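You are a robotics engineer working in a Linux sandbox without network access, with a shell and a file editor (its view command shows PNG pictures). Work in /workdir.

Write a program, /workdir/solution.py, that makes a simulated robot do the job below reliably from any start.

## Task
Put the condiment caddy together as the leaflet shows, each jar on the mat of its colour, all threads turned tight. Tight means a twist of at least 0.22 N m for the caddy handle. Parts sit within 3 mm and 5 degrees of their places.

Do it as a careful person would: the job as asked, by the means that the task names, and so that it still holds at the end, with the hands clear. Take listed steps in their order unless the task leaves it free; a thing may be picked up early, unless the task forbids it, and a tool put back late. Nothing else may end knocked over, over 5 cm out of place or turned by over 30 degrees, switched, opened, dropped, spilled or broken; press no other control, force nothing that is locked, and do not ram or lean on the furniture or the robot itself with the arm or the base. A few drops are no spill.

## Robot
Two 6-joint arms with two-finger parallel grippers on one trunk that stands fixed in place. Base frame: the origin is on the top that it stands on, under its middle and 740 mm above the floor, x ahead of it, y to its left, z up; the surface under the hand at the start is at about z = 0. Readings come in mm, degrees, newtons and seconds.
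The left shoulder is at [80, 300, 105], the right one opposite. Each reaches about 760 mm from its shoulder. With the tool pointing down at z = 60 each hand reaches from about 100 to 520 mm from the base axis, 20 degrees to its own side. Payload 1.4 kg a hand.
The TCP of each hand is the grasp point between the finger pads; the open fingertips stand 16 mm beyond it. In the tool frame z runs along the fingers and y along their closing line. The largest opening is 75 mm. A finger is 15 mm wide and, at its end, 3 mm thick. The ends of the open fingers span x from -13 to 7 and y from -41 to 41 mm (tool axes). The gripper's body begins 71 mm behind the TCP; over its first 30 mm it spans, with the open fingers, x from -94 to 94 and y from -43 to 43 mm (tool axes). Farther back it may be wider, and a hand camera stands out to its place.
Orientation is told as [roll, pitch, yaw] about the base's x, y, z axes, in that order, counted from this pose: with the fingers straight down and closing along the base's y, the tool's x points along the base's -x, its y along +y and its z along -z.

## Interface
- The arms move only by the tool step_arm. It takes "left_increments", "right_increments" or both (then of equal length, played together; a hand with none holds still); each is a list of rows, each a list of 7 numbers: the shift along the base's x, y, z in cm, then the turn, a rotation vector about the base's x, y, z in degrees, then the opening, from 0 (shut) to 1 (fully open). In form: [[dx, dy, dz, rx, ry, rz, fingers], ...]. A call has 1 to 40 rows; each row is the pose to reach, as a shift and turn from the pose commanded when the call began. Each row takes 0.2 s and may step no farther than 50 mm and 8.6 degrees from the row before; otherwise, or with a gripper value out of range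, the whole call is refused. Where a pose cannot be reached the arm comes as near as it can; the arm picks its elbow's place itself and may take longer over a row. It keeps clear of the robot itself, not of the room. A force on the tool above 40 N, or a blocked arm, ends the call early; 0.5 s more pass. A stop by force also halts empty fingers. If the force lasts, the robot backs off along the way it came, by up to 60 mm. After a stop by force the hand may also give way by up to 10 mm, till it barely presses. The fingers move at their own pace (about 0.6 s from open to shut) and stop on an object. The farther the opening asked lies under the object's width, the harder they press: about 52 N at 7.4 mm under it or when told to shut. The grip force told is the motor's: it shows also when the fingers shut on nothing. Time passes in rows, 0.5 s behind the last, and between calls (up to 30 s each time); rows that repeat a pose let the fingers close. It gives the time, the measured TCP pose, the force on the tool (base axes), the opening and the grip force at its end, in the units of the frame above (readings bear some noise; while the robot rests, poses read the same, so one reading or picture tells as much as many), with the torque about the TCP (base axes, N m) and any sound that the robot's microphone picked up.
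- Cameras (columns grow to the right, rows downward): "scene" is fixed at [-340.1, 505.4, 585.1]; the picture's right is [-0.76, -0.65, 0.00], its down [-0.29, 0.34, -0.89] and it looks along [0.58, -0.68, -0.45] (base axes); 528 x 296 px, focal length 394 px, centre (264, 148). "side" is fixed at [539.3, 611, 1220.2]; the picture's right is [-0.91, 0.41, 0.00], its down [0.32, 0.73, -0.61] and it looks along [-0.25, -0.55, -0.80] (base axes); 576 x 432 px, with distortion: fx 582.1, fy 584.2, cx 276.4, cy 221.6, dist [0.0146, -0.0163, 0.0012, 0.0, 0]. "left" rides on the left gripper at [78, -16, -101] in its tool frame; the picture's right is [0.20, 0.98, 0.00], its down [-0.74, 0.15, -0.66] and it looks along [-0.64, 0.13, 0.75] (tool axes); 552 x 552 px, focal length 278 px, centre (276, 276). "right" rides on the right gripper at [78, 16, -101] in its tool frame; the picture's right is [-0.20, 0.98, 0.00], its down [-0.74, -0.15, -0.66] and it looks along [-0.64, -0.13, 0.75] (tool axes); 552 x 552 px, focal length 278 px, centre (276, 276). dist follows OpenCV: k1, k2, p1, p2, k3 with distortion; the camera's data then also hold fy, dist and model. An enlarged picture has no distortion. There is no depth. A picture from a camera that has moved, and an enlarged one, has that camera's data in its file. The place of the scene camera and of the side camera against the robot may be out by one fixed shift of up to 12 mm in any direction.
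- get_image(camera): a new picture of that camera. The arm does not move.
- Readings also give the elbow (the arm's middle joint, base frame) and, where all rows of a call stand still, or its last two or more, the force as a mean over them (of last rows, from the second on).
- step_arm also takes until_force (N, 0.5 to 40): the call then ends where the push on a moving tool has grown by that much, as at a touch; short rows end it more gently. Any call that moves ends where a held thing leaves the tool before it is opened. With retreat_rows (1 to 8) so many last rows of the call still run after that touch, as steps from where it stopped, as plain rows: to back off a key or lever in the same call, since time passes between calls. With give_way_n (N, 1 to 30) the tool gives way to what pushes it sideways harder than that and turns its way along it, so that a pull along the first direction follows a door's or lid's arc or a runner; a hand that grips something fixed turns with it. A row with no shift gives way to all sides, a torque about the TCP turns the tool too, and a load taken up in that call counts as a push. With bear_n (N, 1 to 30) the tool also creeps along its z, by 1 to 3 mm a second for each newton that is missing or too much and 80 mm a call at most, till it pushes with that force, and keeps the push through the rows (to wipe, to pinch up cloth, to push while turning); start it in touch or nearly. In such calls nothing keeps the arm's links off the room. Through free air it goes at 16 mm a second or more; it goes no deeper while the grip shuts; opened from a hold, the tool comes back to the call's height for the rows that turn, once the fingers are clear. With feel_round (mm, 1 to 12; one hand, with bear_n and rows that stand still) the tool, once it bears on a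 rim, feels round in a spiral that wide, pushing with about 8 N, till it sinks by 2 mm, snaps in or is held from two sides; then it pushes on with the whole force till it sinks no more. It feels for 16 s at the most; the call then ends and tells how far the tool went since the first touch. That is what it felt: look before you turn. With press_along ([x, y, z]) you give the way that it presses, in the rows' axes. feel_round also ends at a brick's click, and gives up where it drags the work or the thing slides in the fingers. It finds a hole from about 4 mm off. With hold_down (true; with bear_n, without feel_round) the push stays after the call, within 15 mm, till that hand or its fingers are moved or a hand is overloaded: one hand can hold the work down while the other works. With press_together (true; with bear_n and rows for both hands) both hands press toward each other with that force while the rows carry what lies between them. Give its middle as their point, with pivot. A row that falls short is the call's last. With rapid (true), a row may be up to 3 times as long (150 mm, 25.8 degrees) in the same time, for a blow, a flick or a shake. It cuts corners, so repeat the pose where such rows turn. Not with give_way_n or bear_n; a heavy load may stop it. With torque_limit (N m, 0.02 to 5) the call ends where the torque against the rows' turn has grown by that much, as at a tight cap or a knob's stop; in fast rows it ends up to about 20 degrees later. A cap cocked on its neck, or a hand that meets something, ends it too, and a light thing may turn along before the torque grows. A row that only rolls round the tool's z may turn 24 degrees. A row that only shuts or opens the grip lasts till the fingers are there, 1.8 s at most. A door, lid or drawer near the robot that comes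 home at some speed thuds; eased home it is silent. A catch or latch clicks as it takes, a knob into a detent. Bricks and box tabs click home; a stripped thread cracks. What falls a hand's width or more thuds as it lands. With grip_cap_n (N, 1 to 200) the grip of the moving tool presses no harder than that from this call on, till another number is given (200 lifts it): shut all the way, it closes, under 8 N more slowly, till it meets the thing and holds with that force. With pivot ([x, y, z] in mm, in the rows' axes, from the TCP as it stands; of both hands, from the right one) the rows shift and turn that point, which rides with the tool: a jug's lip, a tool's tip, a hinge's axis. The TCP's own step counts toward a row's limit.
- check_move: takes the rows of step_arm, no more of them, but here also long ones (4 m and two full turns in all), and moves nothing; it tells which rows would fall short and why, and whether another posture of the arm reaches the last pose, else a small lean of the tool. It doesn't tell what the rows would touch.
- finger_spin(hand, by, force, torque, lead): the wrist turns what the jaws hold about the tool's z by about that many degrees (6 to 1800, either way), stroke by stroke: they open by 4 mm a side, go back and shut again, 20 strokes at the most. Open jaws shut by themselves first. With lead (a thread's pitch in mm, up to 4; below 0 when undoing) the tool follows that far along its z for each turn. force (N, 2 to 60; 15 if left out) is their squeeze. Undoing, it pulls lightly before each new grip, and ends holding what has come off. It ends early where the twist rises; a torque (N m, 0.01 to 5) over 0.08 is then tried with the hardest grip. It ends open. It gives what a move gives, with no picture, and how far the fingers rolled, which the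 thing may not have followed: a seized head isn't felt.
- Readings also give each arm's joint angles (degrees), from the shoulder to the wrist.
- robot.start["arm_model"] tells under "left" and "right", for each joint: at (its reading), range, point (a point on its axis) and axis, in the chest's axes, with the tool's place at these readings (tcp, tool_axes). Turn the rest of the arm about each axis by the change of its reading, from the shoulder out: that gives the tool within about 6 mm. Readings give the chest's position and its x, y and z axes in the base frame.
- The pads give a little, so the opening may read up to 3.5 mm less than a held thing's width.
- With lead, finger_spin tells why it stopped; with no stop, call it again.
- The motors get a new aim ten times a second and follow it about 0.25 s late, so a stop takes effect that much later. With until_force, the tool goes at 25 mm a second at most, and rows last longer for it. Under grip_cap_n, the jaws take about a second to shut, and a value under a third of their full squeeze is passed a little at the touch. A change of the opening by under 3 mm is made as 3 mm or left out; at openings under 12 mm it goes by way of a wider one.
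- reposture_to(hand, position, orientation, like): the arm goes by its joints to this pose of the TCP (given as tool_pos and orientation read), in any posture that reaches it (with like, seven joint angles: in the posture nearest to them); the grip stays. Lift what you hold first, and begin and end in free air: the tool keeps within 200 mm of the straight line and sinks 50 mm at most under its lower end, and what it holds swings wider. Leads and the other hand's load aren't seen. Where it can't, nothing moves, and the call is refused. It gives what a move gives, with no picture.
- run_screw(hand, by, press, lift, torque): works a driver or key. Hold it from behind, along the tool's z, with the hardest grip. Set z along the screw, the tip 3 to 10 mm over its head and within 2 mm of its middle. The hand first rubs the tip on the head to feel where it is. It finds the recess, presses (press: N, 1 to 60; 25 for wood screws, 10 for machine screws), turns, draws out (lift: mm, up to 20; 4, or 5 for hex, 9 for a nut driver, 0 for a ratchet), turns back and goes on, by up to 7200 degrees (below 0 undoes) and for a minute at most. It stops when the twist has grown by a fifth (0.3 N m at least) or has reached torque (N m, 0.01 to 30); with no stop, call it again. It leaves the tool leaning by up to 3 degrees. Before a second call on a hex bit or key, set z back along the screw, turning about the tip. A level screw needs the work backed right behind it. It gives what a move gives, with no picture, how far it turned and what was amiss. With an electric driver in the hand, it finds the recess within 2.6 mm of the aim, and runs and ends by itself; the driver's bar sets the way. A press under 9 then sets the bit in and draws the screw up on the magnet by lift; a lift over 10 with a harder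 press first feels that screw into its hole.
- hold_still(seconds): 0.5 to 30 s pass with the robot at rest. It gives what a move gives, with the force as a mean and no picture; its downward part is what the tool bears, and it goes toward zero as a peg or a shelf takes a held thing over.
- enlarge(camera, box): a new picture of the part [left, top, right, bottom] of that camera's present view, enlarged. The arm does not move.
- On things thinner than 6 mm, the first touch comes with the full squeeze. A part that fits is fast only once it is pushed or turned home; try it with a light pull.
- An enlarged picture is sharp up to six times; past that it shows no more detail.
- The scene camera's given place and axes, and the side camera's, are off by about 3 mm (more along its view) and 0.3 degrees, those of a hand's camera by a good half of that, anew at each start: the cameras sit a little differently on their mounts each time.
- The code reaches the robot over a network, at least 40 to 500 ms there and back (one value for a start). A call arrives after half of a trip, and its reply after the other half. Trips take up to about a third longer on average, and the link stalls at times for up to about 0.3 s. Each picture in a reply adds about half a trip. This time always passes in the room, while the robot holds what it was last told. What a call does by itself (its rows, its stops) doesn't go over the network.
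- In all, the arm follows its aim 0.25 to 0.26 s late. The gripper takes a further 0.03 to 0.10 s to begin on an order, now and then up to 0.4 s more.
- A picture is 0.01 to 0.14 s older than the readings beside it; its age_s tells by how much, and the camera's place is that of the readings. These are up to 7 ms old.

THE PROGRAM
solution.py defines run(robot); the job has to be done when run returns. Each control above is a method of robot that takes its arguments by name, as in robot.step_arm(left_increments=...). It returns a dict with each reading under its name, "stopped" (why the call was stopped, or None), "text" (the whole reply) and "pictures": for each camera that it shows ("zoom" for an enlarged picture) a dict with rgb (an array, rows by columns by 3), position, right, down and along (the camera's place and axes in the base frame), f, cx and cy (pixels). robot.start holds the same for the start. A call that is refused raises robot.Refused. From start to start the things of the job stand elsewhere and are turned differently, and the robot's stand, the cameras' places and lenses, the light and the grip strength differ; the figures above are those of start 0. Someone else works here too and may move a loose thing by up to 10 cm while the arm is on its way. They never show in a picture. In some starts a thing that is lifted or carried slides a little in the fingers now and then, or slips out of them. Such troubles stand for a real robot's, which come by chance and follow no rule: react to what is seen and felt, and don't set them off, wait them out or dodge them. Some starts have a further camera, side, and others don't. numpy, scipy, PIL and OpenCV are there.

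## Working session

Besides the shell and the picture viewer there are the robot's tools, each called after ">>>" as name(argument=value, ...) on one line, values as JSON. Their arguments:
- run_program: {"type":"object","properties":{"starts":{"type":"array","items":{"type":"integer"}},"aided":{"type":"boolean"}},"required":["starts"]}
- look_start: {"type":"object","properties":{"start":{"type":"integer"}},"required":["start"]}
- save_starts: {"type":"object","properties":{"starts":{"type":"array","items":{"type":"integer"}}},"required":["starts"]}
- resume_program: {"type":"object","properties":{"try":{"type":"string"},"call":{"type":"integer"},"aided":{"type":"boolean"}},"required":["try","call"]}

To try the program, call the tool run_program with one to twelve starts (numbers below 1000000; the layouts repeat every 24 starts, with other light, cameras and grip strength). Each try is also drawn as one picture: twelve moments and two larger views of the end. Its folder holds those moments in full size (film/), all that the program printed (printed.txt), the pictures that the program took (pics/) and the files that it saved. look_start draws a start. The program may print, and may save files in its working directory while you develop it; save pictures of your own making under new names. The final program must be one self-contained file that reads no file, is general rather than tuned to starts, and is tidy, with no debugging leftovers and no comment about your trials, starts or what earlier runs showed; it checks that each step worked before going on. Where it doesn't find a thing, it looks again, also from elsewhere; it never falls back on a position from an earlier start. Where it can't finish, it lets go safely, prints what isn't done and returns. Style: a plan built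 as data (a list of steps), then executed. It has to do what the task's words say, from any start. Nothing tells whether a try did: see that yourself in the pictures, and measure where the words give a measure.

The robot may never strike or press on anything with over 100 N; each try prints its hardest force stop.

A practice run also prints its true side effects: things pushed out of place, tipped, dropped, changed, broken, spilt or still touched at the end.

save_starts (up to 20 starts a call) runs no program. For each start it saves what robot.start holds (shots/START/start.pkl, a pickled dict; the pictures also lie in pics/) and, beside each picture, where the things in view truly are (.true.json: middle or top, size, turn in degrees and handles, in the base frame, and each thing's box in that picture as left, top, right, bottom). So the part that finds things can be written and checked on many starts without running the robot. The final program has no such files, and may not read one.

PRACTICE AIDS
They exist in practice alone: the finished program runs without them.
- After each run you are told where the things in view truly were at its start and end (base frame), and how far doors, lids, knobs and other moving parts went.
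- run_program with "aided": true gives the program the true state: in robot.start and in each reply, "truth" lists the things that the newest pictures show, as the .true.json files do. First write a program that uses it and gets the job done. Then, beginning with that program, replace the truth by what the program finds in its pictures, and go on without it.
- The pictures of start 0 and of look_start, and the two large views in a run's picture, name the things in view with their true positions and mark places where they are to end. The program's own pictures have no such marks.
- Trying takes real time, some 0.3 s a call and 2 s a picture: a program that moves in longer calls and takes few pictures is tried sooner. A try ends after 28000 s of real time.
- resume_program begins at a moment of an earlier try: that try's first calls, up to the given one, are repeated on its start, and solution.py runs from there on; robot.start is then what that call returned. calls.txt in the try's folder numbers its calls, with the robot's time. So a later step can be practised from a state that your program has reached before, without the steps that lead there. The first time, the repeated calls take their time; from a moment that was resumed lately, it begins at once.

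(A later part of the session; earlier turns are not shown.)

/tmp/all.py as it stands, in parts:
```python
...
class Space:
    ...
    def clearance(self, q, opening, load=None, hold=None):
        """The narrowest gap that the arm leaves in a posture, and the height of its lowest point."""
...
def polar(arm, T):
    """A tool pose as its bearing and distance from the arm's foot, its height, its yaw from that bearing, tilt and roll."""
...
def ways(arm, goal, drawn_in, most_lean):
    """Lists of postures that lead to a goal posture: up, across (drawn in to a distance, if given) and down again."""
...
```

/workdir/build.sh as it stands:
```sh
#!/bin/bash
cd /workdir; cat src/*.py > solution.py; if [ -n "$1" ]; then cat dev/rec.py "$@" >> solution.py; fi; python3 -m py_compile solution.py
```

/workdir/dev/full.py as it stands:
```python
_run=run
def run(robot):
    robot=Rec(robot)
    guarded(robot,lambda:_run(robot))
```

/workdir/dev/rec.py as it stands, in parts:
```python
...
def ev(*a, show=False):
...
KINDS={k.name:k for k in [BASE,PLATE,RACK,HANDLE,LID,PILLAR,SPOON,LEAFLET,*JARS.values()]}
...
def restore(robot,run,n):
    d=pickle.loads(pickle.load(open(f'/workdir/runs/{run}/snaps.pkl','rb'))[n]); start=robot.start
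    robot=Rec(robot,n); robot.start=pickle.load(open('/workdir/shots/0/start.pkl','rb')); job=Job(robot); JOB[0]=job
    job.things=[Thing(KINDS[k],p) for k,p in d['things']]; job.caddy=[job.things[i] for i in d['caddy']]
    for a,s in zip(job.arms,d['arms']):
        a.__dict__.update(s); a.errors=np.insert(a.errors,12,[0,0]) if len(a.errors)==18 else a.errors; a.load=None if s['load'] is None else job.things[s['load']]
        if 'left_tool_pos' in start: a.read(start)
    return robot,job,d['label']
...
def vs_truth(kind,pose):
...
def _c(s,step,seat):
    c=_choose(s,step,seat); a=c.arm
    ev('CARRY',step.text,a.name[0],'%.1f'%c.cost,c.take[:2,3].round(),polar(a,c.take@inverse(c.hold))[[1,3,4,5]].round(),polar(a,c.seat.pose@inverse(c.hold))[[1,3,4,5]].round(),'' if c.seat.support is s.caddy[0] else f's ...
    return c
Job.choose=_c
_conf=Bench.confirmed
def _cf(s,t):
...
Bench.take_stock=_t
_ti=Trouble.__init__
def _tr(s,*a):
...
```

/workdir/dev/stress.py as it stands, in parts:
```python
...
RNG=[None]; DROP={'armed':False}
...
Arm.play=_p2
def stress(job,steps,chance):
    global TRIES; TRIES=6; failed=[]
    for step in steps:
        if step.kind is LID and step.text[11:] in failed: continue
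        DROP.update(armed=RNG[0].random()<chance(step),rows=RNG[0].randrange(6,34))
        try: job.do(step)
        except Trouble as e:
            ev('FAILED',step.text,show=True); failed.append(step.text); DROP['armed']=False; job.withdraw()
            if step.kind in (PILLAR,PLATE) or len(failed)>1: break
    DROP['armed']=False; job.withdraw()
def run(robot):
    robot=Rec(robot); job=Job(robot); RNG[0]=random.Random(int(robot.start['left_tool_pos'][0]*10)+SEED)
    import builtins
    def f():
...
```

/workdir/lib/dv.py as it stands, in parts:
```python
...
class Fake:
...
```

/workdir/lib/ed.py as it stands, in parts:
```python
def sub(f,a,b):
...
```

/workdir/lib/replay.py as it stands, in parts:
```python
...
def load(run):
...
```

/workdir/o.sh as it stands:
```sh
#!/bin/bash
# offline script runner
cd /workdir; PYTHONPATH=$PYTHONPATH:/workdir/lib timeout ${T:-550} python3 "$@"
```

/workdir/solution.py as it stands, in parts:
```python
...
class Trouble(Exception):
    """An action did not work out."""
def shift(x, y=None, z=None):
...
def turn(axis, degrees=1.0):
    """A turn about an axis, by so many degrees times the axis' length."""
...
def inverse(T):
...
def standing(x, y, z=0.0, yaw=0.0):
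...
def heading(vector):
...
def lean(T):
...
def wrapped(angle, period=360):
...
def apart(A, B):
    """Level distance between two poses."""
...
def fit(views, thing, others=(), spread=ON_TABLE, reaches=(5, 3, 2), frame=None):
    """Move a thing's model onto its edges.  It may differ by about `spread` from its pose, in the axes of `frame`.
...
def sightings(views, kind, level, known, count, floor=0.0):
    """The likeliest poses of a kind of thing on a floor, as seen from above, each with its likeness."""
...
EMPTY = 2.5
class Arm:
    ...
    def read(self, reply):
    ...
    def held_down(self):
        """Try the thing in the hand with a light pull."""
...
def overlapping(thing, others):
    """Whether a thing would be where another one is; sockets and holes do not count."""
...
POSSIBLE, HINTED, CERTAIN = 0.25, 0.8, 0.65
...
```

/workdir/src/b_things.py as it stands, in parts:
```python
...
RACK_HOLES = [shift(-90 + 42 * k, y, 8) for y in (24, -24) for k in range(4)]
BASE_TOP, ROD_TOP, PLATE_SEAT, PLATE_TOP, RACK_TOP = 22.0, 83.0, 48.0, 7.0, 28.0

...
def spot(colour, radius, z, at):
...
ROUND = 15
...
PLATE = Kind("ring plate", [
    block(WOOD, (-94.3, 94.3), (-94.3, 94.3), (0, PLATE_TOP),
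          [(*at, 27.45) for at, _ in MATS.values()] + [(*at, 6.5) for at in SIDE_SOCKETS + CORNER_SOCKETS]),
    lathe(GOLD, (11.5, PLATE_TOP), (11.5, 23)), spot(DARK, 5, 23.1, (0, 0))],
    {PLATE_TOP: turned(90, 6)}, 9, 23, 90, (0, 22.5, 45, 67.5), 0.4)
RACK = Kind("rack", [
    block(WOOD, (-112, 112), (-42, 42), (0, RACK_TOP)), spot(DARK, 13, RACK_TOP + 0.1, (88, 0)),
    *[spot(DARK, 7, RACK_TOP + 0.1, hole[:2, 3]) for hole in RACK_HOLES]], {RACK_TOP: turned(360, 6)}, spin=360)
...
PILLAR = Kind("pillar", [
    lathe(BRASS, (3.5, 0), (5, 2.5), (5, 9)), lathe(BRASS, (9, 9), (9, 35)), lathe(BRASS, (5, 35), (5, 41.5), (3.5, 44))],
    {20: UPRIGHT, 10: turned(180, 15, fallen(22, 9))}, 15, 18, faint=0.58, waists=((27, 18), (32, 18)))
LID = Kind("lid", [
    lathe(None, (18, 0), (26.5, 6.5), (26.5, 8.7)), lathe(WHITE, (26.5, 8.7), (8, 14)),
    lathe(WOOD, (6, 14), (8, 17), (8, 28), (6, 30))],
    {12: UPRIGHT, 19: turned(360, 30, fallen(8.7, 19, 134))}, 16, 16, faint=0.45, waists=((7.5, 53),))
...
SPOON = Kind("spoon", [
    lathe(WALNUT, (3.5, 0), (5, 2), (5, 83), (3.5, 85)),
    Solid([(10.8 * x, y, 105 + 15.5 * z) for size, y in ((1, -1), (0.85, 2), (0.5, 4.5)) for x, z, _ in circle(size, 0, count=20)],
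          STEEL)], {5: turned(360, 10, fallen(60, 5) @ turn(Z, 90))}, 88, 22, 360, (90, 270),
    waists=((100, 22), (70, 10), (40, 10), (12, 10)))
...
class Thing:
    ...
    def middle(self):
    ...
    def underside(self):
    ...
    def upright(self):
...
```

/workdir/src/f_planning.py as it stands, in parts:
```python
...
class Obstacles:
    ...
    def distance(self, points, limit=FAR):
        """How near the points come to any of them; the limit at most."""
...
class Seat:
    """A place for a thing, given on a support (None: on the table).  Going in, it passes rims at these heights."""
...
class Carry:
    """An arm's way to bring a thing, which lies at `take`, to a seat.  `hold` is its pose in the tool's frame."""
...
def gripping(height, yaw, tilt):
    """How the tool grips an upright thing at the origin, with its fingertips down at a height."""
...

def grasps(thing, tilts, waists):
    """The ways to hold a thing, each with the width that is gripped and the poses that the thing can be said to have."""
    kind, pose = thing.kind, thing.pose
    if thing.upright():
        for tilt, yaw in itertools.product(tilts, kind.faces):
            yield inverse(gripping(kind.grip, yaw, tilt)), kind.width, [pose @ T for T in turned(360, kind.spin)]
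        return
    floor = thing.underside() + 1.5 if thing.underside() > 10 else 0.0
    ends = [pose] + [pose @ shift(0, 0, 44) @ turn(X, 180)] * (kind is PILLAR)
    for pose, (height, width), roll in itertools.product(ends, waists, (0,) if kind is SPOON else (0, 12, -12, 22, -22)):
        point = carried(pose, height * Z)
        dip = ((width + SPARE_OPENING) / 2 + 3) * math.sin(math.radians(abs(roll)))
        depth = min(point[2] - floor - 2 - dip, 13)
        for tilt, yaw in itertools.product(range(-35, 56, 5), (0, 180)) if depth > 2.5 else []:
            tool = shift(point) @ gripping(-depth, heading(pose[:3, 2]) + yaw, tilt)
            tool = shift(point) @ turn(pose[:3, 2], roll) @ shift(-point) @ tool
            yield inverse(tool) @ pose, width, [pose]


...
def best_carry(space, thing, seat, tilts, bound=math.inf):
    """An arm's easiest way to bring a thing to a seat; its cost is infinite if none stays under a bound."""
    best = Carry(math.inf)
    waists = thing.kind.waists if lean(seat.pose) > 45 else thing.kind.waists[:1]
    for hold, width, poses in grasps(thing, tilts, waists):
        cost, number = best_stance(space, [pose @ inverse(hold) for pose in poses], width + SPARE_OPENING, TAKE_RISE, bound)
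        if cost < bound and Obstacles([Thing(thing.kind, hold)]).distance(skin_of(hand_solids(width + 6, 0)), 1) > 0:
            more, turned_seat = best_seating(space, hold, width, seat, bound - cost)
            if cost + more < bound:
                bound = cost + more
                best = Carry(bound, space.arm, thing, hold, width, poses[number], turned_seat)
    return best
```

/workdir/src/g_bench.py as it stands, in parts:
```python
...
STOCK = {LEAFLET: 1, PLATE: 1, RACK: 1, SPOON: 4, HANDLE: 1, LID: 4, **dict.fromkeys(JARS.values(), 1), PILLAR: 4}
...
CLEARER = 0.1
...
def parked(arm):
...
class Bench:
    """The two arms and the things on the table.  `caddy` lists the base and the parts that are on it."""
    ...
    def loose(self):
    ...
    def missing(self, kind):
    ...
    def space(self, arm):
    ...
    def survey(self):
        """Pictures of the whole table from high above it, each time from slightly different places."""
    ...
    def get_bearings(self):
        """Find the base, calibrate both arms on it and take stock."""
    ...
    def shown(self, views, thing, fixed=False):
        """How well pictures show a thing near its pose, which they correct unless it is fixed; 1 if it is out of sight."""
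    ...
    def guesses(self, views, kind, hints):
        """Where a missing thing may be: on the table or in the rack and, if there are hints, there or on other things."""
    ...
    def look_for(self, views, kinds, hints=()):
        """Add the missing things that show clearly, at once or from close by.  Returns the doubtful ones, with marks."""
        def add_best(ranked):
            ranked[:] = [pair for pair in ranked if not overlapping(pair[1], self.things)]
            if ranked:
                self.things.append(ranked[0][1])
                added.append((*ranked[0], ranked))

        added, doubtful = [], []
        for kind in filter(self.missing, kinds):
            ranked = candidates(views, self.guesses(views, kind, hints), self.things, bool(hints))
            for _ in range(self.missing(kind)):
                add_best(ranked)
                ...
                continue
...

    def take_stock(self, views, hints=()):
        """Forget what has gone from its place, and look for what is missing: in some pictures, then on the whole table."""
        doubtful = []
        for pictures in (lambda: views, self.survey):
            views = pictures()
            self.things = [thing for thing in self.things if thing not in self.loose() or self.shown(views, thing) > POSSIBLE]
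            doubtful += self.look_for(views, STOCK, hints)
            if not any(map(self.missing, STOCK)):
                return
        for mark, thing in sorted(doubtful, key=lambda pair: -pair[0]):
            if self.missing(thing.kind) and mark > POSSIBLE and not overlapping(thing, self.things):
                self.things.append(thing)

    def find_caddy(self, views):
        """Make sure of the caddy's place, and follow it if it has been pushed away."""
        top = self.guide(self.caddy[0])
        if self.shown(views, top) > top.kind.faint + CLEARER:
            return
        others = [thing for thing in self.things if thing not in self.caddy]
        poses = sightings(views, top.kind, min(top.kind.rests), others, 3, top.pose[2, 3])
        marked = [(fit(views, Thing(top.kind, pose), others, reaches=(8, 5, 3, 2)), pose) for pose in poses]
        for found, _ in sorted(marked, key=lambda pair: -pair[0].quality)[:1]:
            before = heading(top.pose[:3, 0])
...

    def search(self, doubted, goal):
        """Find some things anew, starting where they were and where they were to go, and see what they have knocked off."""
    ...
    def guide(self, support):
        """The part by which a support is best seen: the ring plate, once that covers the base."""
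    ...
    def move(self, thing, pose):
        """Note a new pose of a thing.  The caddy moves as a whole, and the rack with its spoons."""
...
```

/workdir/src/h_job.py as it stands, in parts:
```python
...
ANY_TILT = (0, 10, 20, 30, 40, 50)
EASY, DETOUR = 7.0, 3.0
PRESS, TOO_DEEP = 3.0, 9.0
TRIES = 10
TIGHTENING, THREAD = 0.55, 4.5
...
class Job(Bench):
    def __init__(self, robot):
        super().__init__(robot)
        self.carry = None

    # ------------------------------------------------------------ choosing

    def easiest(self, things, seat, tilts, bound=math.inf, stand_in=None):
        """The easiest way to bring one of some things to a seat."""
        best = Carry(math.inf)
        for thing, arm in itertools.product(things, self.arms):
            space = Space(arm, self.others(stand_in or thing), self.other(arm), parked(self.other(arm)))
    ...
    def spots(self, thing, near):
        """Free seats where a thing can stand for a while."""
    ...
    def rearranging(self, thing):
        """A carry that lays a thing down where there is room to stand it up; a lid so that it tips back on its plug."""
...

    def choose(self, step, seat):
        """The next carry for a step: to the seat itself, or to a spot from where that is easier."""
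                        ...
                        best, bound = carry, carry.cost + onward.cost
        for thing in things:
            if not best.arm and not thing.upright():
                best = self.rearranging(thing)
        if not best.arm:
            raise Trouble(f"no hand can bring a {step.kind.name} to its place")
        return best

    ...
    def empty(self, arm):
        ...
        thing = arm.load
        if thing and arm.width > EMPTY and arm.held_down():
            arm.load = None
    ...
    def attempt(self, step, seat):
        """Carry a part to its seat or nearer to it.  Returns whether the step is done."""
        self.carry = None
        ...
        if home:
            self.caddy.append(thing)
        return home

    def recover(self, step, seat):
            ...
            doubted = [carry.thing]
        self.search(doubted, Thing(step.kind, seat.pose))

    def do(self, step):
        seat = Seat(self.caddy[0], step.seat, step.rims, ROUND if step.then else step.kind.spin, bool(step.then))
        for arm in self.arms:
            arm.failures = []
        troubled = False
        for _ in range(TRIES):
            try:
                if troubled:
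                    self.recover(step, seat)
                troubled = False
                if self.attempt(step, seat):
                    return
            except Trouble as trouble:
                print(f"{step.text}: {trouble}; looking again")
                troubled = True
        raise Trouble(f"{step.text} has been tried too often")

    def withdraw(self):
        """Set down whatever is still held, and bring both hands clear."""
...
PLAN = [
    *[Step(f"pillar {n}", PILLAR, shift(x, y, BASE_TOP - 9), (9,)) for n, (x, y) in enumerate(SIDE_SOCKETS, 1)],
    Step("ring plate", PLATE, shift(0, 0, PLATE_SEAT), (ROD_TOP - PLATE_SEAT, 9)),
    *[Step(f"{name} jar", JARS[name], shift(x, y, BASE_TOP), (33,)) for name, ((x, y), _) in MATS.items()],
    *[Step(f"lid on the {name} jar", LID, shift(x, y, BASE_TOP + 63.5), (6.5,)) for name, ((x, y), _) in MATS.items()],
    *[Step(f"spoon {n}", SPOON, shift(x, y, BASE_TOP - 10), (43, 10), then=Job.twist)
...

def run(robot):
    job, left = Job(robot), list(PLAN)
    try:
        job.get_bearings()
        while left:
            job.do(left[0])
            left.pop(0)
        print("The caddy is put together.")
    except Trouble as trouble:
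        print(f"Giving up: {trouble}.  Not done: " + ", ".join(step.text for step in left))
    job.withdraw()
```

```bash
cd /workdir && cat > /tmp/e.py <<'EOF'
from ed import sub
s=open('src/g_bench.py').read()
i=s.index('    def take_stock(self'); j=s.index('    def search(self')
s=s[:i]+'''    def take_stock(self, views, hints=()):
        """Look for what is missing in some pictures, then on the whole table; in the end the likeliest has to do."""
        doubtful = self.look_for(views, STOCK, hints)
        if any(map(self.missing, STOCK)):
            doubtful += self.look_for(self.survey(), STOCK, hints)
        for mark, thing in sorted(doubtful, key=lambda pair: -pair[0]):
            if self.missing(thing.kind) and mark > POSSIBLE and not overlapping(thing, self.things):
                self.things.append(thing)

    def find_caddy(self, views):
        """Make sure of the caddy's place, and follow it if it has been pushed away."""
        top = self.guide(self.caddy[0])
        if self.shown(views, top) > top.kind.faint + CLEARER:
            return
        others, yaw = [thing for thing in self.things if thing not in self.caddy], heading(top.pose[:3, 0])
        for pose in sightings(views, top.kind, min(top.kind.rests), others, 3, top.pose[2, 3]):
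            found = fit(views, Thing(top.kind, pose), others, reaches=(8, 5, 3, 2))
            if found.quality > top.kind.faint + CLEARER:
                yaw += wrapped(heading(found.pose[:3, 0]) - yaw, top.kind.spin)
                return self.move(top, standing(*found.pose[:3, 3], yaw))

'''+s[j:]
s=s.replace('''        """Add the missing things that show clearly, at once or from close by.  Returns the doubtful ones, with marks."""
''','''        """Forget the things that have gone from their places, and add missing ones that show clearly, at once or
        from close by.  Returns the doubtful ones with their marks."""
''')
s=s.replace('''        added, doubtful = [], []
''','''        gone = [thing for thing in self.loose() if self.shown(views, thing) < POSSIBLE]
        self.things, added, doubtful = [thing for thing in self.things if thing not in gone], [], []
''')
open('src/g_bench.py','w').write(s)

f='h_job.py'
sub(f,'EASY, DETOUR = 7.0, 3.0','EASY, DETOUR, HOPELESS = 7.0, 3.0, 15.0')
sub(f,'TRIES = 10','TRIES = 20')
sub(f,'''        self.carry = None

    # ---''','''        self.carry = None
        self.placed = {}
        self.tries = collections.Counter()

    def undone(self):
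        return [step for step in PLAN if self.placed.get(step.text) not in self.caddy]

    # ---''')
sub(f,'''        for thing in things:
            if not best.arm and not thing.upright():
                best = self.rearranging(thing)
        if not best.arm:
''','''        for thing in things:
            if best.cost > HOPELESS and not thing.upright():
                best = min(best, self.rearranging(thing), key=lambda carry: carry.cost)
        best = best if best.arm else self.making_room([thing.middle() for thing in things] + [seat.pose[:3, 3]], step.kind)
        if not best.arm:
''')
sub(f,'''    def choose(self, step, seat):''','''    def making_room(self, places, wanted):
        """A carry that takes another part out of the way of some places."""
        def nearness(thing):
            return Obstacles([thing]).distance(np.array(places), 90)

        for thing in sorted((each for each in self.loose() if each.kind not in (wanted, RACK)), key=nearness):
            if nearness(thing) < 90:
                carries = [self.easiest([thing], spot, ANY_TILT) for spot in self.spots(thing, thing.pose[:2, 3])
                           if min(math.dist(spot.pose[:3, 3], place) for place in places) > 150]
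                if any(carry.arm for carry in carries):
                    return min(carries, key=lambda carry: carry.cost)
        return Carry(math.inf)

    def choose(self, step, seat):''')
sub(f,'if thing and arm.width > EMPTY and arm.held_down():','if thing and arm.width > EMPTY and thing.underside() < ROD_TOP and arm.held_down():')
sub(f,'''        """Carry a part to its seat or nearer to it.  Returns whether the step is done."""''','''        """Carry a part to its seat or nearer to it."""''')
sub(f,'''            self.caddy.append(thing)
        return home
''','''            self.caddy.append(thing)
            self.placed[step.text] = thing
''')
s=open('src/h_job.py').read()
i=s.index('    def do(self'); j=s.index('    def withdraw(self')
s=s[:i]+'''    def do(self, step):
        """Work at a step until it is done, or until an earlier one is seen to have come undone."""
        seat = Seat(self.caddy[0], step.seat, step.rims, ROUND if step.then else step.kind.spin, bool(step.then))
        for arm in self.arms:
            arm.failures = []
        action, count = self.attempt, len(self.caddy)
        while len(self.caddy) == count:
            self.tries[step.text] += 1
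            if self.tries[step.text] > TRIES:
                raise Trouble(f"{step.text} has been tried too often")
            try:
                action(step, seat)
                action = self.attempt
            except Trouble as trouble:
                print(f"{step.text}: {trouble}; looking again")
                action = self.recover

'''+s[j:]
i=s.index('def run(robot)')
s=s[:i]+'''def run(robot):
    job = Job(robot)
    try:
        job.get_bearings()
        while job.undone():
            job.do(job.undone()[0])
        print("The caddy is put together.")
    except Trouble as trouble:
        print(f"Giving up: {trouble}.  Not done: " + ", ".join(step.text for step in job.undone()))
    job.withdraw()
'''
s=s.replace("self.search(doubted, Thing(step.kind, seat.pose))","self.search(doubted, Thing(step.kind, seat.pose))")
open('src/h_job.py','w').write(s)

f='f_planning.py'
sub(f,'def grasps(thing, tilts, waists):\n    """The ways to hold a thing, each with the width that is gripped and the poses that the thing can be said to have."""',
 'def grasps(thing, tilts, anyhow):\n    """The ways to hold a thing so as to stand it up, or anyhow; each with the width that is gripped and the poses\n    that the thing can be said to have."""')
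sub(f,'''    ends = [pose] + [pose @ shift(0, 0, 44) @ turn(X, 180)] * (kind is PILLAR)
    for pose, (height, width), roll in itertools.product(ends, waists, (0,) if kind is SPOON else (0, 12, -12, 22, -22)):
''','''    ends = [pose] + [pose @ shift(0, 0, PILLAR_LENGTH) @ turn(X, 180)] * (kind is PILLAR)
    for end, tilt in itertools.product(ends, range(-10, 41, 10)) if anyhow and kind is PILLAR else []:
        yield inverse(shift(thing.middle()) @ gripping(-6, heading(end[:3, 2]) + 90, tilt)) @ pose, PILLAR_LENGTH, [pose]
    rolls = (0,) if kind is SPOON and not anyhow else (0, 12, -12, 22, -22)
    for pose, (height, width), roll in itertools.product(ends, kind.waists if anyhow else kind.waists[:1], rolls):
''')
sub(f,'''    waists = thing.kind.waists if lean(seat.pose) > 45 else thing.kind.waists[:1]
    for hold, width, poses in grasps(thing, tilts, waists):''','''    for hold, width, poses in grasps(thing, tilts, lean(seat.pose) > 45):''')
sub('b_things.py','BASE_TOP, ROD_TOP, PLATE_SEAT, PLATE_TOP, RACK_TOP = 22.0, 83.0, 48.0, 7.0, 28.0','BASE_TOP, ROD_TOP, PLATE_SEAT, PLATE_TOP, RACK_TOP, PILLAR_LENGTH = 22.0, 83.0, 48.0, 7.0, 28.0, 44')

f='dev/rec.py'
s=open(f).read()
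i=s.index('_conf=Bench.confirmed'); j=s.index('_ti=Trouble')
s=s[:i]+'''_cand=candidates
def candidates(views,guesses,known,askew=False):
    t=time.process_time(); r=_cand(views,guesses,known,askew); out=[]; seen=[]
    for m,x in r:
        if all(np.linalg.norm(x.middle()-p)>8 for p in seen) and len(out)<6: seen.append(x.middle()); out.append('%.2f%s l%d'%(m,x.middle().round().astype(int),lean(x.pose)))
    if guesses: ev('cand',guesses[0].kind.name,len(views),'v',len(guesses),'g %.0fs'%(time.process_time()-t),*out)
    return r
_lf=Bench.look_for
def _l(s,views,*a,**k):
    before=list(s.things); r=_lf(s,views,*a,**k); ev('stock',len(views),'views; missing',[k.name for k in STOCK if s.missing(k)],'gone',[t.kind.name for t in before if t not in s.things])
    for t in s.things:
        if t not in before: ev('   +',t.kind.name,t.middle(),round(heading(t.pose[:3,0])),round(lean(t.pose)),vs_truth(t.kind,t.pose))
    return r
Bench.look_for=_l
_sh=Bench.shown
def _s(s,views,t,fixed=False):
    r=_sh(s,views,t,fixed)
    if fixed or t in s.caddy: ev('shown',t.kind.name,t.pose[:3,3],'%.2f'%r)
    return r
Bench.shown=_s
'''+s[j:]
s=s.replace("job.caddy=[job.things[i] for i in d['caddy']]\n","job.caddy=[job.things[i] for i in d['caddy']]; job.placed={p.text:t for t in job.caddy[1:] for p in PLAN if p.kind is t.kind and apart(t.pose,job.caddy[0].pose@p.seat)<10}\n")
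s=s.replace("ev('CARRY',step.text,a.name[0],","ev('CARRY',step.text,'' if c.thing.kind is step.kind else 'AWAY '+c.thing.kind.name,a.name[0],")
open(f,'w').write(s)
f='dev/stress.py'
s=open(f).read()
i=s.index('def stress('); j=s.index('def run(')
s=s[:i]+'''def stress(job,steps,chance):
    global TRIES; TRIES=11; failed=[]
    while True:
        left=[s for s in job.undone() if s.text not in failed and not (s.kind is LID and s.text[11:] in failed)]
        if not left: break
        step=left[0]
        DROP.update(armed=RNG[0].random()<chance(step),rows=RNG[0].randrange(6,34))
        try: job.do(step)
        except Trouble as e:
            ev('FAILED',step.text,show=True); failed.append(step.text); DROP['armed']=False; job.withdraw()
            if step.kind in (PILLAR,PLATE) or len(failed)>1: break
    DROP['armed']=False; job.withdraw()
'''+s[j:]
open(f,'w').write(s)
EOF
./o.sh /tmp/e.py; ./build.sh && python3 -m pyflakes solution.py 2>/dev/null; . lib/lg.sh; lg 026_start27 140 175; cat lib/dryall.py lib/offplan.py
```

```text
[140] TRUTHMOVE brass pillar [ 353. -281.   37.] 90
[140]     r 13 rows  at [ 355.7 -228.3  173.1] miss [ 0.2 -0.9  3.1 -0.  -0.3 -0.2] F [-1.2  0.1 -1.8] T [-3. -4. -1.] w24.8 
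[141]     r 2 rows  at [ 355.6 -227.8  173.1] miss [-0.1  0.5 -0.   0.  -0.1  0. ] F [-0.9  0.3 -1.3] T [ 2. -2. -1.] w24.8 
[142]     r 2 rows  at [ 355.6 -227.4  173.2] miss [0.  0.4 0.1 0.  0.  0.1] F [ 0.1 -0.6 -1.1] T [ 5.  2. -2.] w0.0 
[142] DROPPED pillar from [ 357.2 -227.   143.1] rel base [-202. -176.] w0
[142] LANDED brass pillar [353.0, -281.0, 37.0] rel [-256. -182.   37.] tilt 90
[142] SNAP dropped t=417
[142] TROUBLE dropped
[143]     r 5 rows  at [ 356.8 -226.4  211.9] miss [ 1.3  1.  -1.3  0.   0.1  0.3] F [-1.5 -1.1 -1.4] T [ 2. -4.  0.] w0.0 
[144]     r 11 rows  at [ 360.9 -224.6  200.7] miss [-2.5  0.1  0.8  0.7  0.4 -0.3] F [ 0.2 -0.1  1.5] T [-2.  4. -3.] w0.0 
[146]     r 10 rows  at [ 364.4 -224.6  220. ] miss [ 1.   0.2  0.   0.5 -0.3  0.7] F [-1.   0.  -1.7] T [-1. -2.  3.] w0.0 
[148]     r 10 rows  at [ 363.  -224.5  199.1] miss [-0.4  0.3 -0.9  0.3  0.4 -0.2] F [-1.1 -1.3 -1.1] T [3. 0. 8.] w0.0 
[150]     r 12 rows  at [ 161.9 -556.5  245.9] miss [-1.4  1.   0.8 -0.3  0.2 -0.2] F [-0.8  3.5 -4.2] T [-8. -5.  3.] w0.0 
[151]     l 18 rows  at [128.1  59.  199.6] miss [-1.3  1.6 -0.4  0.3  0.1  0.2] F [ 0.5 -1.1  0. ] T [0. 0. 4.] w0.0 
[153]     l 10 rows  at [141.1  17.8 221.9] miss [ 0.8 -1.2  2.  -0.9 -0.6  0. ] F [-1.4 -2.2  1.9] T [-1. -2.  5.] w0.0 
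[155]     l 10 rows  at [139.1  21.5 199. ] miss [-1.2  2.6 -1.   1.1 -0.1 -0. ] F [-1.2  1.3 -2.5] T [-1. -2.  3.] w0.0 
[157]     l 15 rows  at [139.9  17.9 150.7] miss [-1.4 -1.2  0.7 -0.6 -0.2 -0.6] F [ 0.9 -0.1  0.6] T [ 2. -3. -2.] w0.0 
[159]     l 12 rows  at [143.3  18.2 149. ] miss [ 1.9 -0.8 -0.9 -0.9 -0.5  0.7] F [-1.   1.7 -1.4] T [-4. -3.  1.] w0.0 
[160] confirm pillar [141.4  18.9  12.7] False
[160] stock 6 views; missing ['pillar']
[160]     ring plate [484.  296.6   1.7] 57 0 err [ 1.  -1.4  1.1] tilt 0 yaw 1
[160]     rack [ 379.4 -309.8    1.1] -90 0 
[160]     spoon [ 404.  -219.9    8.9] -90 0 err [ 0.  -0.1  0.1] tilt 0 yaw 0
[160]     spoon [ 403.9 -261.8    8.9] -90 1 err [ 0.1 -0.6  0.1] tilt 0 yaw 0
[160]     spoon [ 403.8 -346.     9. ] -90 0 err [-0.2  0.3  0.3] tilt 0 yaw 0
[160]     spoon [ 404.3 -304.6    9. ] -90 0 err [ 0.3 -0.5  0.2] tilt 0 yaw 0
[160]     handle [ 305.3 -205.4   12.9] -130 86 
[160]     lid [ 393.5 -495.3    0.5] 0 0 err [ 0.5 -1.3  0.5] tilt 0
[160]     lid [ 214.9 -388.5    0.9] 0 0 err ?
[160]     lid [234.8 404.9   0.3] 0 0 err [-0.2 -0.1  0.3] tilt 0
[160]     lid [392.9  79.7  -0.1] 0 0 err [-0.1 -0.3 -0.1] tilt 0
[160]     green jar [ 147.4 -191.1    1. ] 0 0 
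[160]     brown jar [179.5 225.9   1.4] 0 0 err [ 0.5 -1.1  1.4] tilt 0
[160]     red jar [431.1 -84.4  -0.5] 0 0 err [ 0.1  0.6 -0.5] tilt 0
[160]     white jar [295.7 313.3   2. ] 0 0 err [1.7 0.2 2. ] tilt 0
[160]     pillar [461.2 -10.2  -0.2] 0 0 err [-0.8  0.8 -0.2] tilt 0
[160]     pillar [326.8 160.9   9.6] 145 90 err [-0.2 -1.4  0.6] tilt 90
[160] TROUBLE the left arm finds no clear way
[161]     r 5 rows  at [ 163.1 -556.8  286.9] miss [ 1.2 -0.3  1.  -0.1 -0.2  0.2] F [-0.2 -4.2  3.5] T [5. 1. 9.] w0.0 
[162]     l 27 rows  at [169.5 548.1 241.7] miss [ 0.7 -0.7 -0.1 -0.2 -0.  -0.2] F [-0.3 -2.3 -3.7] T [5. 0. 0.] w0.0 
[163]     r 21 rows  at [ 363.6 -224.1  199.1] miss [ 0.2  0.7 -0.8  0.2 -0.2 -0.1] F [ 2.4 -0.1  2.6] T [-2. -2. -5.] w0.0 
[165]     r 10 rows  at [ 361.9 -224.1  219.6] miss [-1.5  0.7 -0.4  0.6  0.1  0.2] F [-0.6 -0.7 -0.4] T [ 3. -2.  5.] w0.0 
[167]     r 10 rows  at [ 362.5 -224.4  200. ] miss [-0.9  0.3  0.1 -0.2  0.4 -0.2] F [ 0.7 -0.1  1.1] T [1. 1. 5.] w0.0 
[169]     r 12 rows  at [ 163.8 -558.6  244.7] miss [ 0.6 -1.1 -0.5 -0.1 -0.2 -0.1] F [ 1.   0.1 -0.6] T [-5. -2. -4.] w0.0 
[170]     l 18 rows  at [127.1  59.  199.5] miss [-3.   1.7 -0.5  0.4  0.  -0.1] F [1.5 0.  0. ] T [-2. -1. -6.] w0.0 
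[172]     l 10 rows  at [143.2  17.1 221.1] miss [ 2.1 -1.8  1.1 -0.8 -0.4  0.4] F [-1.2  0.7 -0.7] T [-3. -1.  6.] w0.0 
[174]     l 10 rows  at [140.8  21.6 199.2] miss [-0.3  2.7 -0.8  0.6 -0.2  0.2] F [-1.3 -1.3  1.7] T [3. 1. 5.] w0.0 
import sys; sys.path.insert(0,'/workdir/lib')
from offplan import *
st=pickle.load(open('/workdir/shots/0/start.pkl','rb'))
for run in sys.argv[2:]:
    print(run); th=snap_things(run); j=job_from(st,[(t.kind.name,t.pose) for t in th]); k=int(sys.argv[1])
    for step in PLAN[:k]:
        t=[t for t in j.loose() if t.kind is step.kind][0]; t.pose=j.caddy[0].pose@step.seat; j.caddy.append(t)
    dry(j,PLAN[k:])
import sys; sys.path.insert(0,'/workdir/lib')
from dv import *
def job_from(start,things):
    j=Job(Fake(start)); j.things=[Thing(KINDS[k],p) for k,p in things]; j.caddy=[j.things[0]]
    for a in j.arms: a.q=parked(a)
    return j
def dry(j,steps=None,routes=True):
    tot=time.time()
    for step in steps or PLAN:
        for n in range(4):
            seat=Seat(j.caddy[0],step.seat,step.rims,ROUND if step.then else step.kind.spin,bool(step.then)); t=time.time()
            try: c=j.choose(step,seat)
            except Trouble as e: print('  !!',step.text,e); break
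            a=c.arm; tk=c.take@inverse(c.hold); pt=c.seat.pose@inverse(c.hold); t1=time.time()-t; t=time.time(); note=''
            if routes:
                try:
                    j.other(a).q=parked(j.other(a)); a.opening=a.width=c.width+13
                    q=a.solve_leaning(raised(tk,58)); route(j.space(a),q); a.q=a.solve(raised(tk,28)); a.load=c.thing; a.hold=c.hold; a.opening=a.width=c.width
                    q=a.solve_leaning(raised(pt,c.seat.rims[0]+24)); route(j.space(a),q)
                except Trouble as e: note='!! '+str(e)
                a.load=None; q=a.solve_leaning(raised(pt,60)); a.q=q if q is not None else a.solve_leaning(raised(pt,38))
            home=c.seat.support is j.caddy[0]
            print('  ',step.text[:16].ljust(16),a.name[0],'%.1f'%c.cost,polar(a,tk)[[1,3,4]].round(),polar(a,pt)[[1,3,4]].round(),'' if home else f'spot {c.seat.pose[:2,3].round()}','%.1fs %.1fs'%(t1,time.time()-t),note,flush=True)
            c.thing.pose=c.seat.pose
            if home: j.caddy.append(c.thing); break
    print('  total %.0fs'%(time.time()-tot))
```

```bash
cd /workdir && cat > /tmp/a.py <<'EOF'
from offplan import *
run='026_start27'
L=pickle.load(open(f'/workdir/runs/{run}/rec.pkl','rb')); sn=pickle.loads(pickle.load(open(f'/workdir/runs/{run}/snaps.pkl','rb'))[142])
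j=Job(Fake(L[159][2])); j.things=[Thing(KINDS[k],p) for k,p in sn['things']]; j.caddy=[j.things[0]]
for a,s in zip(j.arms,sn['arms']): a.errors=s['errors']
a=j.arms[0]; print(a.q,polar(a,a.tool),j.arms[1].q); sp=j.space(a); print(sp.clearance(a.q,0))
for goal in (parked(a),np.array([-65,5,75,84,25,-100.])):
  for d in (None,330,240,170,120):
    for P in ways(a,goal,d,30): print(d,len(P),'%.1f'%min(sp.clearance(q,0)[0] for q in P),'%.0f'%max(np.abs(x-y).max() for x,y in zip([a.q]+P,P)))
  print('joint',min(sp.clearance(q,0)[0] for q in np.linspace(a.q,goal,20)),min(sp.clearance(q,0)[1] for q in np.linspace(a.q,goal,20)))
EOF
./o.sh /tmp/a.py
```

```text
[-76.8  -1.3  97.4  64.6   8.7  32.4] [-73.5 293.8 149.  -34.7  15.7   0.7] [-70.2  -0.5  75.1  84.    0.2   0. ]
(30.0, np.float64(131.68628198724016))
None 32 30.0 5
None 34 30.0 5
None 36 30.0 5
None 39 30.0 6
None 43 30.0 7
330 42 29.6 14
330 42 30.0 15
330 43 30.0 13
330 46 30.0 8
330 50 30.0 8
240 42 30.0 19
240 44 30.0 16
240 46 30.0 13
240 49 30.0 9
240 53 30.0 9
170 46 21.2 16
170 48 30.0 14
170 50 30.0 12
170 53 30.0 9
170 57 30.0 9
120 50 -5.4 15
120 52 15.4 14
120 54 30.0 12
120 57 30.0 9
120 61 30.0 13
joint 30.0 131.68628198724016
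None 16 30.0 10
None 18 30.0 10
None 20 30.0 10
None 22 30.0 10
None 26 30.0 10
330 21 30.0 11
330 23 30.0 11
330 25 30.0 11
330 27 30.0 11
240 21 30.0 12
240 23 30.0 12
170 22 28.4 12
170 24 30.0 12
170 26 30.0 12
170 28 30.0 12
120 24 2.0 13
120 26 21.4 12
120 28 23.4 12
120 30 23.4 12
120 35 23.4 13
joint 27.16305309683618 131.68628198724016
```

```bash
cd /workdir && ./build.sh dev/full.py && cp -r src bak/src8
```

```text
(no output)
```

>>> run_program(starts=[57,59,56,55,49,50], aided=true)

```text
start 57: the program ran to its end; ended at 1378 s after 584 calls; force stops 0; side effects: none; picture: runs/029_start57/film.png
truly, at the start (base frame, mm): caddy base middle [234.0, 221.0, 42.0], turned 1.0 degrees; ring plate middle [522.0, 470.0, 12.0], turned 177.0 degrees; brass pillar middle [313.0, -45.0, 22.0], turned -169.0 degrees; condiment spoon middle [404.0, -20.0, 69.0], turned -90.0 degrees; chilli flake jar middle [315.0, 45.0, 35.0], turned 87.0 degrees; jar lid middle [107.0, -163.0, 15.0], turned 177.0 degrees; brass pillar middle [246.0, 62.0, 22.0], turned 166.0 degrees; condiment spoon middle [404.0, -62.0, 69.0], turned -90.0 degrees; sugar jar middle [464.0, 164.0, 35.0], turned 99.0 degrees; jar lid middle [270.0, 531.0, 15.0], turned 176.0 degrees; brass pillar middle [206.0, -201.0, 22.0], turned -23.0 degrees; condiment spoon middle [404.0, -104.0, 69.0], turned -90.0 degrees; fish sauce jar middle [321.0, 419.0, 35.0], turned 70.0 degrees; jar lid middle [84.0, 565.0, 15.0], turned -16.0 degrees; brass pillar middle [467.0, -26.0, 22.0], turned 71.0 degrees; condiment spoon middle [404.0, -146.0, 69.0], turned -90.0 degrees
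truly, at the end (base frame, mm): caddy base middle [234.0, 221.0, 42.0], turned 1.0 degrees; ring plate middle [234.0, 221.0, 59.0], turned 91.0 degrees; brass pillar middle [152.0, 219.0, 35.0], turned 177.0 degrees; condiment spoon middle [315.0, 304.0, 72.0], turned 0.0 degrees; chilli flake jar middle [190.0, 177.0, 57.0], turned 128.0 degrees; jar lid middle [190.0, 176.0, 100.0], turned -107.0 degrees; brass pillar middle [232.0, 303.0, 35.0], turned -164.0 degrees; condiment spoon middle [153.0, 139.0, 72.0], turned 1.0 degrees; sugar jar middle [278.0, 178.0, 57.0], turned 63.0 degrees; jar lid middle [189.0, 265.0, 100.0], turned 117.0 degrees; brass pillar middle [315.0, 223.0, 35.0], turned 38.0 degrees; condiment spoon middle [151.0, 301.0, 72.0], turned 105.0 degrees; fish sauce jar middle [276.0, 266.0, 57.0], turned 26.0 degrees; jar lid middle [277.0, 265.0, 100.0], turned -118.0 degrees; brass pillar middle [236.0, 140.0, 35.0], turned 133.0 degrees; condiment spoon middle [317.0, 141.0, 72.0], turned 0.0 degrees
white jar: the white jar is not where it should be; looking again
spoon 3: the ring plate is not where it should be; looking again
spoon 3: the rack is not where it should be; looking again
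spoon 3: the rack is not where it should be; looking again
The caddy is put together.
[584] END real 1649 calls 1112 cpu 335 sim 1378

start 59: the program ran to its end; ended at 1266 s after 604 calls; force stops 0; side effects: none; picture: runs/029_start59/film.png
truly, at the start (base frame, mm): caddy base middle [249.0, -273.0, 42.0], turned 84.0 degrees; ring plate middle [414.0, 120.0, 12.0], turned -92.0 degrees; brass pillar middle [164.0, -414.0, 22.0], turned 76.0 degrees; condiment spoon middle [379.0, -453.0, 69.0], turned -84.0 degrees; chilli flake jar middle [467.0, -508.0, 35.0], turned -94.0 degrees; jar lid middle [460.0, -414.0, 15.0], turned -90.0 degrees; brass pillar middle [407.0, -353.0, 22.0], turned 134.0 degrees; condiment spoon middle [384.0, -494.0, 69.0], turned -84.0 degrees; sugar jar middle [436.0, -143.0, 35.0], turned -128.0 degrees; jar lid middle [146.0, 84.0, 15.0], turned 47.0 degrees; brass pillar middle [285.0, -644.0, 22.0], turned -159.0 degrees; condiment spoon middle [388.0, -536.0, 69.0], turned -84.0 degrees; fish sauce jar middle [177.0, 194.0, 35.0], turned -12.0 degrees; jar lid middle [236.0, -60.0, 15.0], turned 150.0 degrees; brass pillar middle [449.0, -644.0, 22.0], turned 5.0 degrees; condiment spoon middle [392.0, -578.0, 69.0], turned -84.0 degrees
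truly, at the end (base frame, mm): caddy base middle [249.0, -273.0, 42.0], turned 84.0 degrees; ring plate middle [249.0, -272.0, 59.0], turned -96.0 degrees; brass pillar middle [258.0, -191.0, 35.0], turned 175.0 degrees; condiment spoon middle [159.0, -346.0, 72.0], turned -163.0 degrees; chilli flake jar middle [287.0, -320.0, 57.0], turned -39.0 degrees; jar lid middle [297.0, -233.0, 100.0], turned 9.0 degrees; brass pillar middle [168.0, -264.0, 35.0], turned 128.0 degrees; condiment spoon middle [339.0, -200.0, 72.0], turned 85.0 degrees; sugar jar middle [296.0, -233.0, 57.0], turned -134.0 degrees; jar lid middle [200.0, -311.0, 100.0], turned -36.0 degrees; brass pillar middle [330.0, -281.0, 35.0], turned -90.0 degrees; condiment spoon middle [323.0, -362.0, 72.0], turned 85.0 degrees; fish sauce jar middle [209.0, -224.0, 57.0], turned -78.0 degrees; jar lid middle [210.0, -224.0, 100.0], turned 114.0 degrees; brass pillar middle [241.0, -354.0, 35.0], turned -16.0 degrees; condiment spoon middle [175.0, -183.0, 72.0], turned 86.0 degrees
The caddy is put together.
[604] END real 1563 calls 1117 cpu 238 sim 1266

start 56: the program ran to its end; ended at 1115 s after 558 calls; force stops 0; side effects: none; picture: runs/029_start56/film.png
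truly, at the start (base frame, mm): caddy base middle [315.0, -115.0, 42.0], turned -2.0 degrees; ring plate middle [315.0, 133.0, 12.0], turned 73.0 degrees; brass pillar middle [488.0, -251.0, 22.0], turned 76.0 degrees; condiment spoon middle [396.0, -265.0, 69.0], turned -87.0 degrees; chilli flake jar middle [234.0, -269.0, 35.0], turned 18.0 degrees; jar lid middle [186.0, -631.0, 15.0], turned 100.0 degrees; brass pillar middle [302.0, -418.0, 9.0], turned 92.0 degrees; condiment spoon middle [399.0, -307.0, 69.0], turned -87.0 degrees; sugar jar middle [106.0, 3.0, 35.0], turned 92.0 degrees; jar lid middle [307.0, 402.0, 15.0], turned -152.0 degrees; brass pillar middle [224.0, -465.0, 22.0], turned 52.0 degrees; condiment spoon middle [401.0, -349.0, 69.0], turned -87.0 degrees; fish sauce jar middle [48.0, 117.0, 35.0], turned -110.0 degrees; jar lid middle [224.0, 327.0, 15.0], turned -16.0 degrees; brass pillar middle [492.0, -495.0, 22.0], turned 151.0 degrees; condiment spoon middle [403.0, -391.0, 69.0], turned -87.0 degrees
truly, at the end (base frame, mm): caddy base middle [315.0, -115.0, 42.0], turned -2.0 degrees; ring plate middle [315.0, -115.0, 59.0], turned 88.0 degrees; brass pillar middle [312.0, -197.0, 35.0], turned -1.0 degrees; condiment spoon middle [230.0, -194.0, 72.0], turned -3.0 degrees; chilli flake jar middle [269.0, -159.0, 57.0], turned 76.0 degrees; jar lid middle [361.0, -73.0, 100.0], turned -157.0 degrees; brass pillar middle [233.0, -112.0, 35.0], turned -150.0 degrees; condiment spoon middle [236.0, -30.0, 72.0], turned -1.0 degrees; sugar jar middle [356.0, -161.0, 57.0], turned 60.0 degrees; jar lid middle [270.0, -159.0, 100.0], turned 131.0 degrees; brass pillar middle [396.0, -119.0, 35.0], turned 126.0 degrees; condiment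 spoon middle [400.0, -37.0, 72.0], turned -2.0 degrees; fish sauce jar middle [361.0, -74.0, 57.0], turned -97.0 degrees; jar lid middle [357.0, -160.0, 100.0], turned -153.0 degrees; brass pillar middle [318.0, -33.0, 35.0], turned -166.0 degrees; condiment spoon middle [394.0, -201.0, 72.0], turned -3.0 degrees
green jar: the green jar is not where it should be; looking again
The caddy is put together.
[558] END real 1395 calls 953 cpu 238 sim 1115

start 55: the program ran to its end; ended at 1106 s after 569 calls; force stops 0; side effects: none; picture: runs/029_start55/film.png
truly, at the start (base frame, mm): caddy base middle [294.0, -223.0, 42.0], turned -85.0 degrees; ring plate middle [503.0, 41.0, 12.0], turned 83.0 degrees; brass pillar middle [419.0, -674.0, 22.0], turned 94.0 degrees; condiment spoon middle [404.0, -420.0, 69.0], turned -90.0 degrees; chilli flake jar middle [184.0, -624.0, 35.0], turned -105.0 degrees; jar lid middle [489.0, -594.0, 15.0], turned 62.0 degrees; brass pillar middle [193.0, -411.0, 22.0], turned 161.0 degrees; condiment spoon middle [404.0, -462.0, 69.0], turned -90.0 degrees; sugar jar middle [455.0, -199.0, 35.0], turned 58.0 degrees; jar lid middle [346.0, 178.0, 15.0], turned 170.0 degrees; brass pillar middle [451.0, -495.0, 22.0], turned 167.0 degrees; condiment spoon middle [404.0, -504.0, 69.0], turned -90.0 degrees; fish sauce jar middle [338.0, 8.0, 35.0], turned -16.0 degrees; jar lid middle [112.0, -95.0, 15.0], turned -75.0 degrees; brass pillar middle [264.0, -663.0, 22.0], turned -86.0 degrees; condiment spoon middle [404.0, -546.0, 69.0], turned -90.0 degrees
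truly, at the end (base frame, mm): caddy base middle [294.0, -223.0, 42.0], turned -85.0 degrees; ring plate middle [293.0, -223.0, 60.0], turned 95.0 degrees; brass pillar middle [285.0, -141.0, 35.0], turned 174.0 degrees; condiment spoon middle [383.0, -297.0, 72.0], turned -86.0 degrees; chilli flake jar middle [244.0, -184.0, 57.0], turned 4.0 degrees; jar lid middle [254.0, -271.0, 100.0], turned 142.0 degrees; brass pillar middle [375.0, -215.0, 35.0], turned -119.0 degrees; condiment spoon middle [219.0, -312.0, 72.0], turned -85.0 degrees; sugar jar middle [254.0, -271.0, 57.0], turned 62.0 degrees; jar lid middle [245.0, -183.0, 100.0], turned 148.0 degrees; brass pillar middle [213.0, -231.0, 35.0], turned 172.0 degrees; condiment spoon middle [368.0, -134.0, 72.0], turned -86.0 degrees; fish sauce jar middle [341.0, -263.0, 57.0], turned -56.0 degrees; jar lid middle [333.0, -175.0, 100.0], turned -130.0 degrees; brass pillar middle [302.0, -305.0, 35.0], turned -21.0 degrees; condiment spoon middle [205.0, -149.0, 72.0], turned -86.0 degrees
lid on the red jar: the grip on the lid failed; looking again
[569] space, tool, rise) for tool in tools), itertools.count()),
                                                ~~~~~~~~~~~^^^^^^^^^^^^^^^^^^^
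  File "solution.py", line 1197, in awkwardness
    yaw, tilt, roll = np.abs(polar(arm, tool)[3:])
                             ~~~~~^^^^^^^^^^^
  File "solution.py", line 1056, in polar
    yaw, roll = heading(T[:3, 1]) - 90, math.degrees(math.asin(T[2, 1]))
                                                     ~~~~~~~~~^^^^^^^^^
ValueError: math domain error

[569] END real 1311 calls 853 cpu 277 sim 1106

start 49: the program ran to its end; ended at 1173 s after 598 calls; force stops 0; side effects: none; picture: runs/029_start49/film.png
truly, at the start (base frame, mm): caddy base middle [370.0, -55.0, 42.0], turned 76.0 degrees; ring plate middle [393.0, 389.0, 12.0], turned 3.0 degrees; brass pillar middle [242.0, -227.0, 22.0], turned 155.0 degrees; condiment spoon middle [404.0, -220.0, 69.0], turned -90.0 degrees; chilli flake jar middle [485.0, -423.0, 35.0], turned -65.0 degrees; jar lid middle [115.0, -140.0, 15.0], turned -85.0 degrees; brass pillar middle [165.0, -255.0, 22.0], turned -97.0 degrees; condiment spoon middle [404.0, -262.0, 69.0], turned -90.0 degrees; sugar jar middle [286.0, 178.0, 35.0], turned -146.0 degrees; jar lid middle [128.0, 126.0, 15.0], turned -72.0 degrees; brass pillar middle [321.0, -474.0, 22.0], turned -140.0 degrees; condiment spoon middle [404.0, -304.0, 69.0], turned -90.0 degrees; fish sauce jar middle [122.0, 21.0, 35.0], turned 46.0 degrees; jar lid middle [420.0, 143.0, 15.0], turned -154.0 degrees; brass pillar middle [463.0, -244.0, 22.0], turned 107.0 degrees; condiment spoon middle [404.0, -346.0, 69.0], turned -90.0 degrees
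truly, at the end (base frame, mm): caddy base middle [370.0, -55.0, 42.0], turned 76.0 degrees; ring plate middle [370.0, -54.0, 59.0], turned -104.0 degrees; brass pillar middle [290.0, -35.0, 35.0], turned -175.0 degrees; condiment spoon middle [311.0, 45.0, 72.0], turned 76.0 degrees; chilli flake jar middle [402.0, -108.0, 57.0], turned -34.0 degrees; jar lid middle [402.0, -108.0, 100.0], turned -99.0 degrees; brass pillar middle [350.0, -134.0, 35.0], turned -52.0 degrees; condiment spoon middle [470.0, 5.0, 72.0], turned 78.0 degrees; sugar jar middle [423.0, -23.0, 57.0], turned -158.0 degrees; jar lid middle [339.0, -2.0, 100.0], turned -117.0 degrees; brass pillar middle [390.0, 25.0, 35.0], turned -65.0 degrees; condiment spoon middle [429.0, -154.0, 72.0], turned 79.0 degrees; fish sauce jar middle [338.0, -1.0, 57.0], turned 77.0 degrees; jar lid middle [423.0, -23.0, 100.0], turned -169.0 degrees; brass pillar middle [450.0, -74.0, 35.0], turned 138.0 degrees; condiment spoon middle [271.0, -115.0, 72.0], turned 77.0 degrees
The caddy is put together.
[598] END real 1548 calls 1136 cpu 213 sim 1173

start 50: the program ran to its end; ended at 1605 s after 620 calls; force stops 0; side effects: none; picture: runs/029_start50/film.png
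truly, at the start (base frame, mm): caddy base middle [315.0, 155.0, 42.0], turned -90.0 degrees; ring plate middle [509.0, 486.0, 12.0], turned 37.0 degrees; brass pillar middle [344.0, 289.0, 22.0], turned 118.0 degrees; condiment spoon middle [404.0, -20.0, 69.0], turned -90.0 degrees; chilli flake jar middle [185.0, -89.0, 35.0], turned -80.0 degrees; jar lid middle [347.0, -273.0, 15.0], turned 167.0 degrees; brass pillar middle [453.0, -179.0, 22.0], turned -156.0 degrees; condiment spoon middle [404.0, -62.0, 69.0], turned -90.0 degrees; sugar jar middle [262.0, 3.0, 35.0], turned 174.0 degrees; jar lid middle [305.0, 423.0, 15.0], turned -25.0 degrees; brass pillar middle [451.0, 34.0, 22.0], turned -146.0 degrees; condiment spoon middle [404.0, -104.0, 69.0], turned -90.0 degrees; fish sauce jar middle [210.0, 396.0, 35.0], turned 131.0 degrees; jar lid middle [140.0, 575.0, 15.0], turned -133.0 degrees; brass pillar middle [226.0, -331.0, 22.0], turned -169.0 degrees; condiment spoon middle [404.0, -146.0, 69.0], turned -90.0 degrees
truly, at the end (base frame, mm): caddy base middle [315.0, 155.0, 42.0], turned -90.0 degrees; ring plate middle [315.0, 155.0, 59.0], turned 0.0 degrees; brass pillar middle [397.0, 155.0, 35.0], turned 87.0 degrees; condiment spoon middle [397.0, 73.0, 72.0], turned -90.0 degrees; chilli flake jar middle [270.0, 199.0, 57.0], turned -35.0 degrees; jar lid middle [271.0, 112.0, 100.0], turned -132.0 degrees; condiment spoon middle [397.0, 236.0, 72.0], turned -92.0 degrees; sugar jar middle [271.0, 111.0, 57.0], turned -156.0 degrees; jar lid middle [358.0, 111.0, 100.0], turned -85.0 degrees; brass pillar middle [316.0, 237.0, 35.0], turned -101.0 degrees; condiment spoon middle [234.0, 237.0, 72.0], turned -91.0 degrees; fish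 sauce jar middle [358.0, 111.0, 57.0], turned 41.0 degrees; jar lid middle [357.0, 198.0, 100.0], turned 136.0 degrees; brass pillar middle [314.0, 73.0, 35.0], turned -64.0 degrees; chilli vinegar jar middle [358.0, 198.0, 57.0], turned 79.0 degrees; jar lid middle [270.0, 198.0, 100.0], turned -152.0 degrees
handle: the grip on the handle failed; looking again
The caddy is put together.
[620] END real 1793 calls 1221 cpu 364 sim 1604
```

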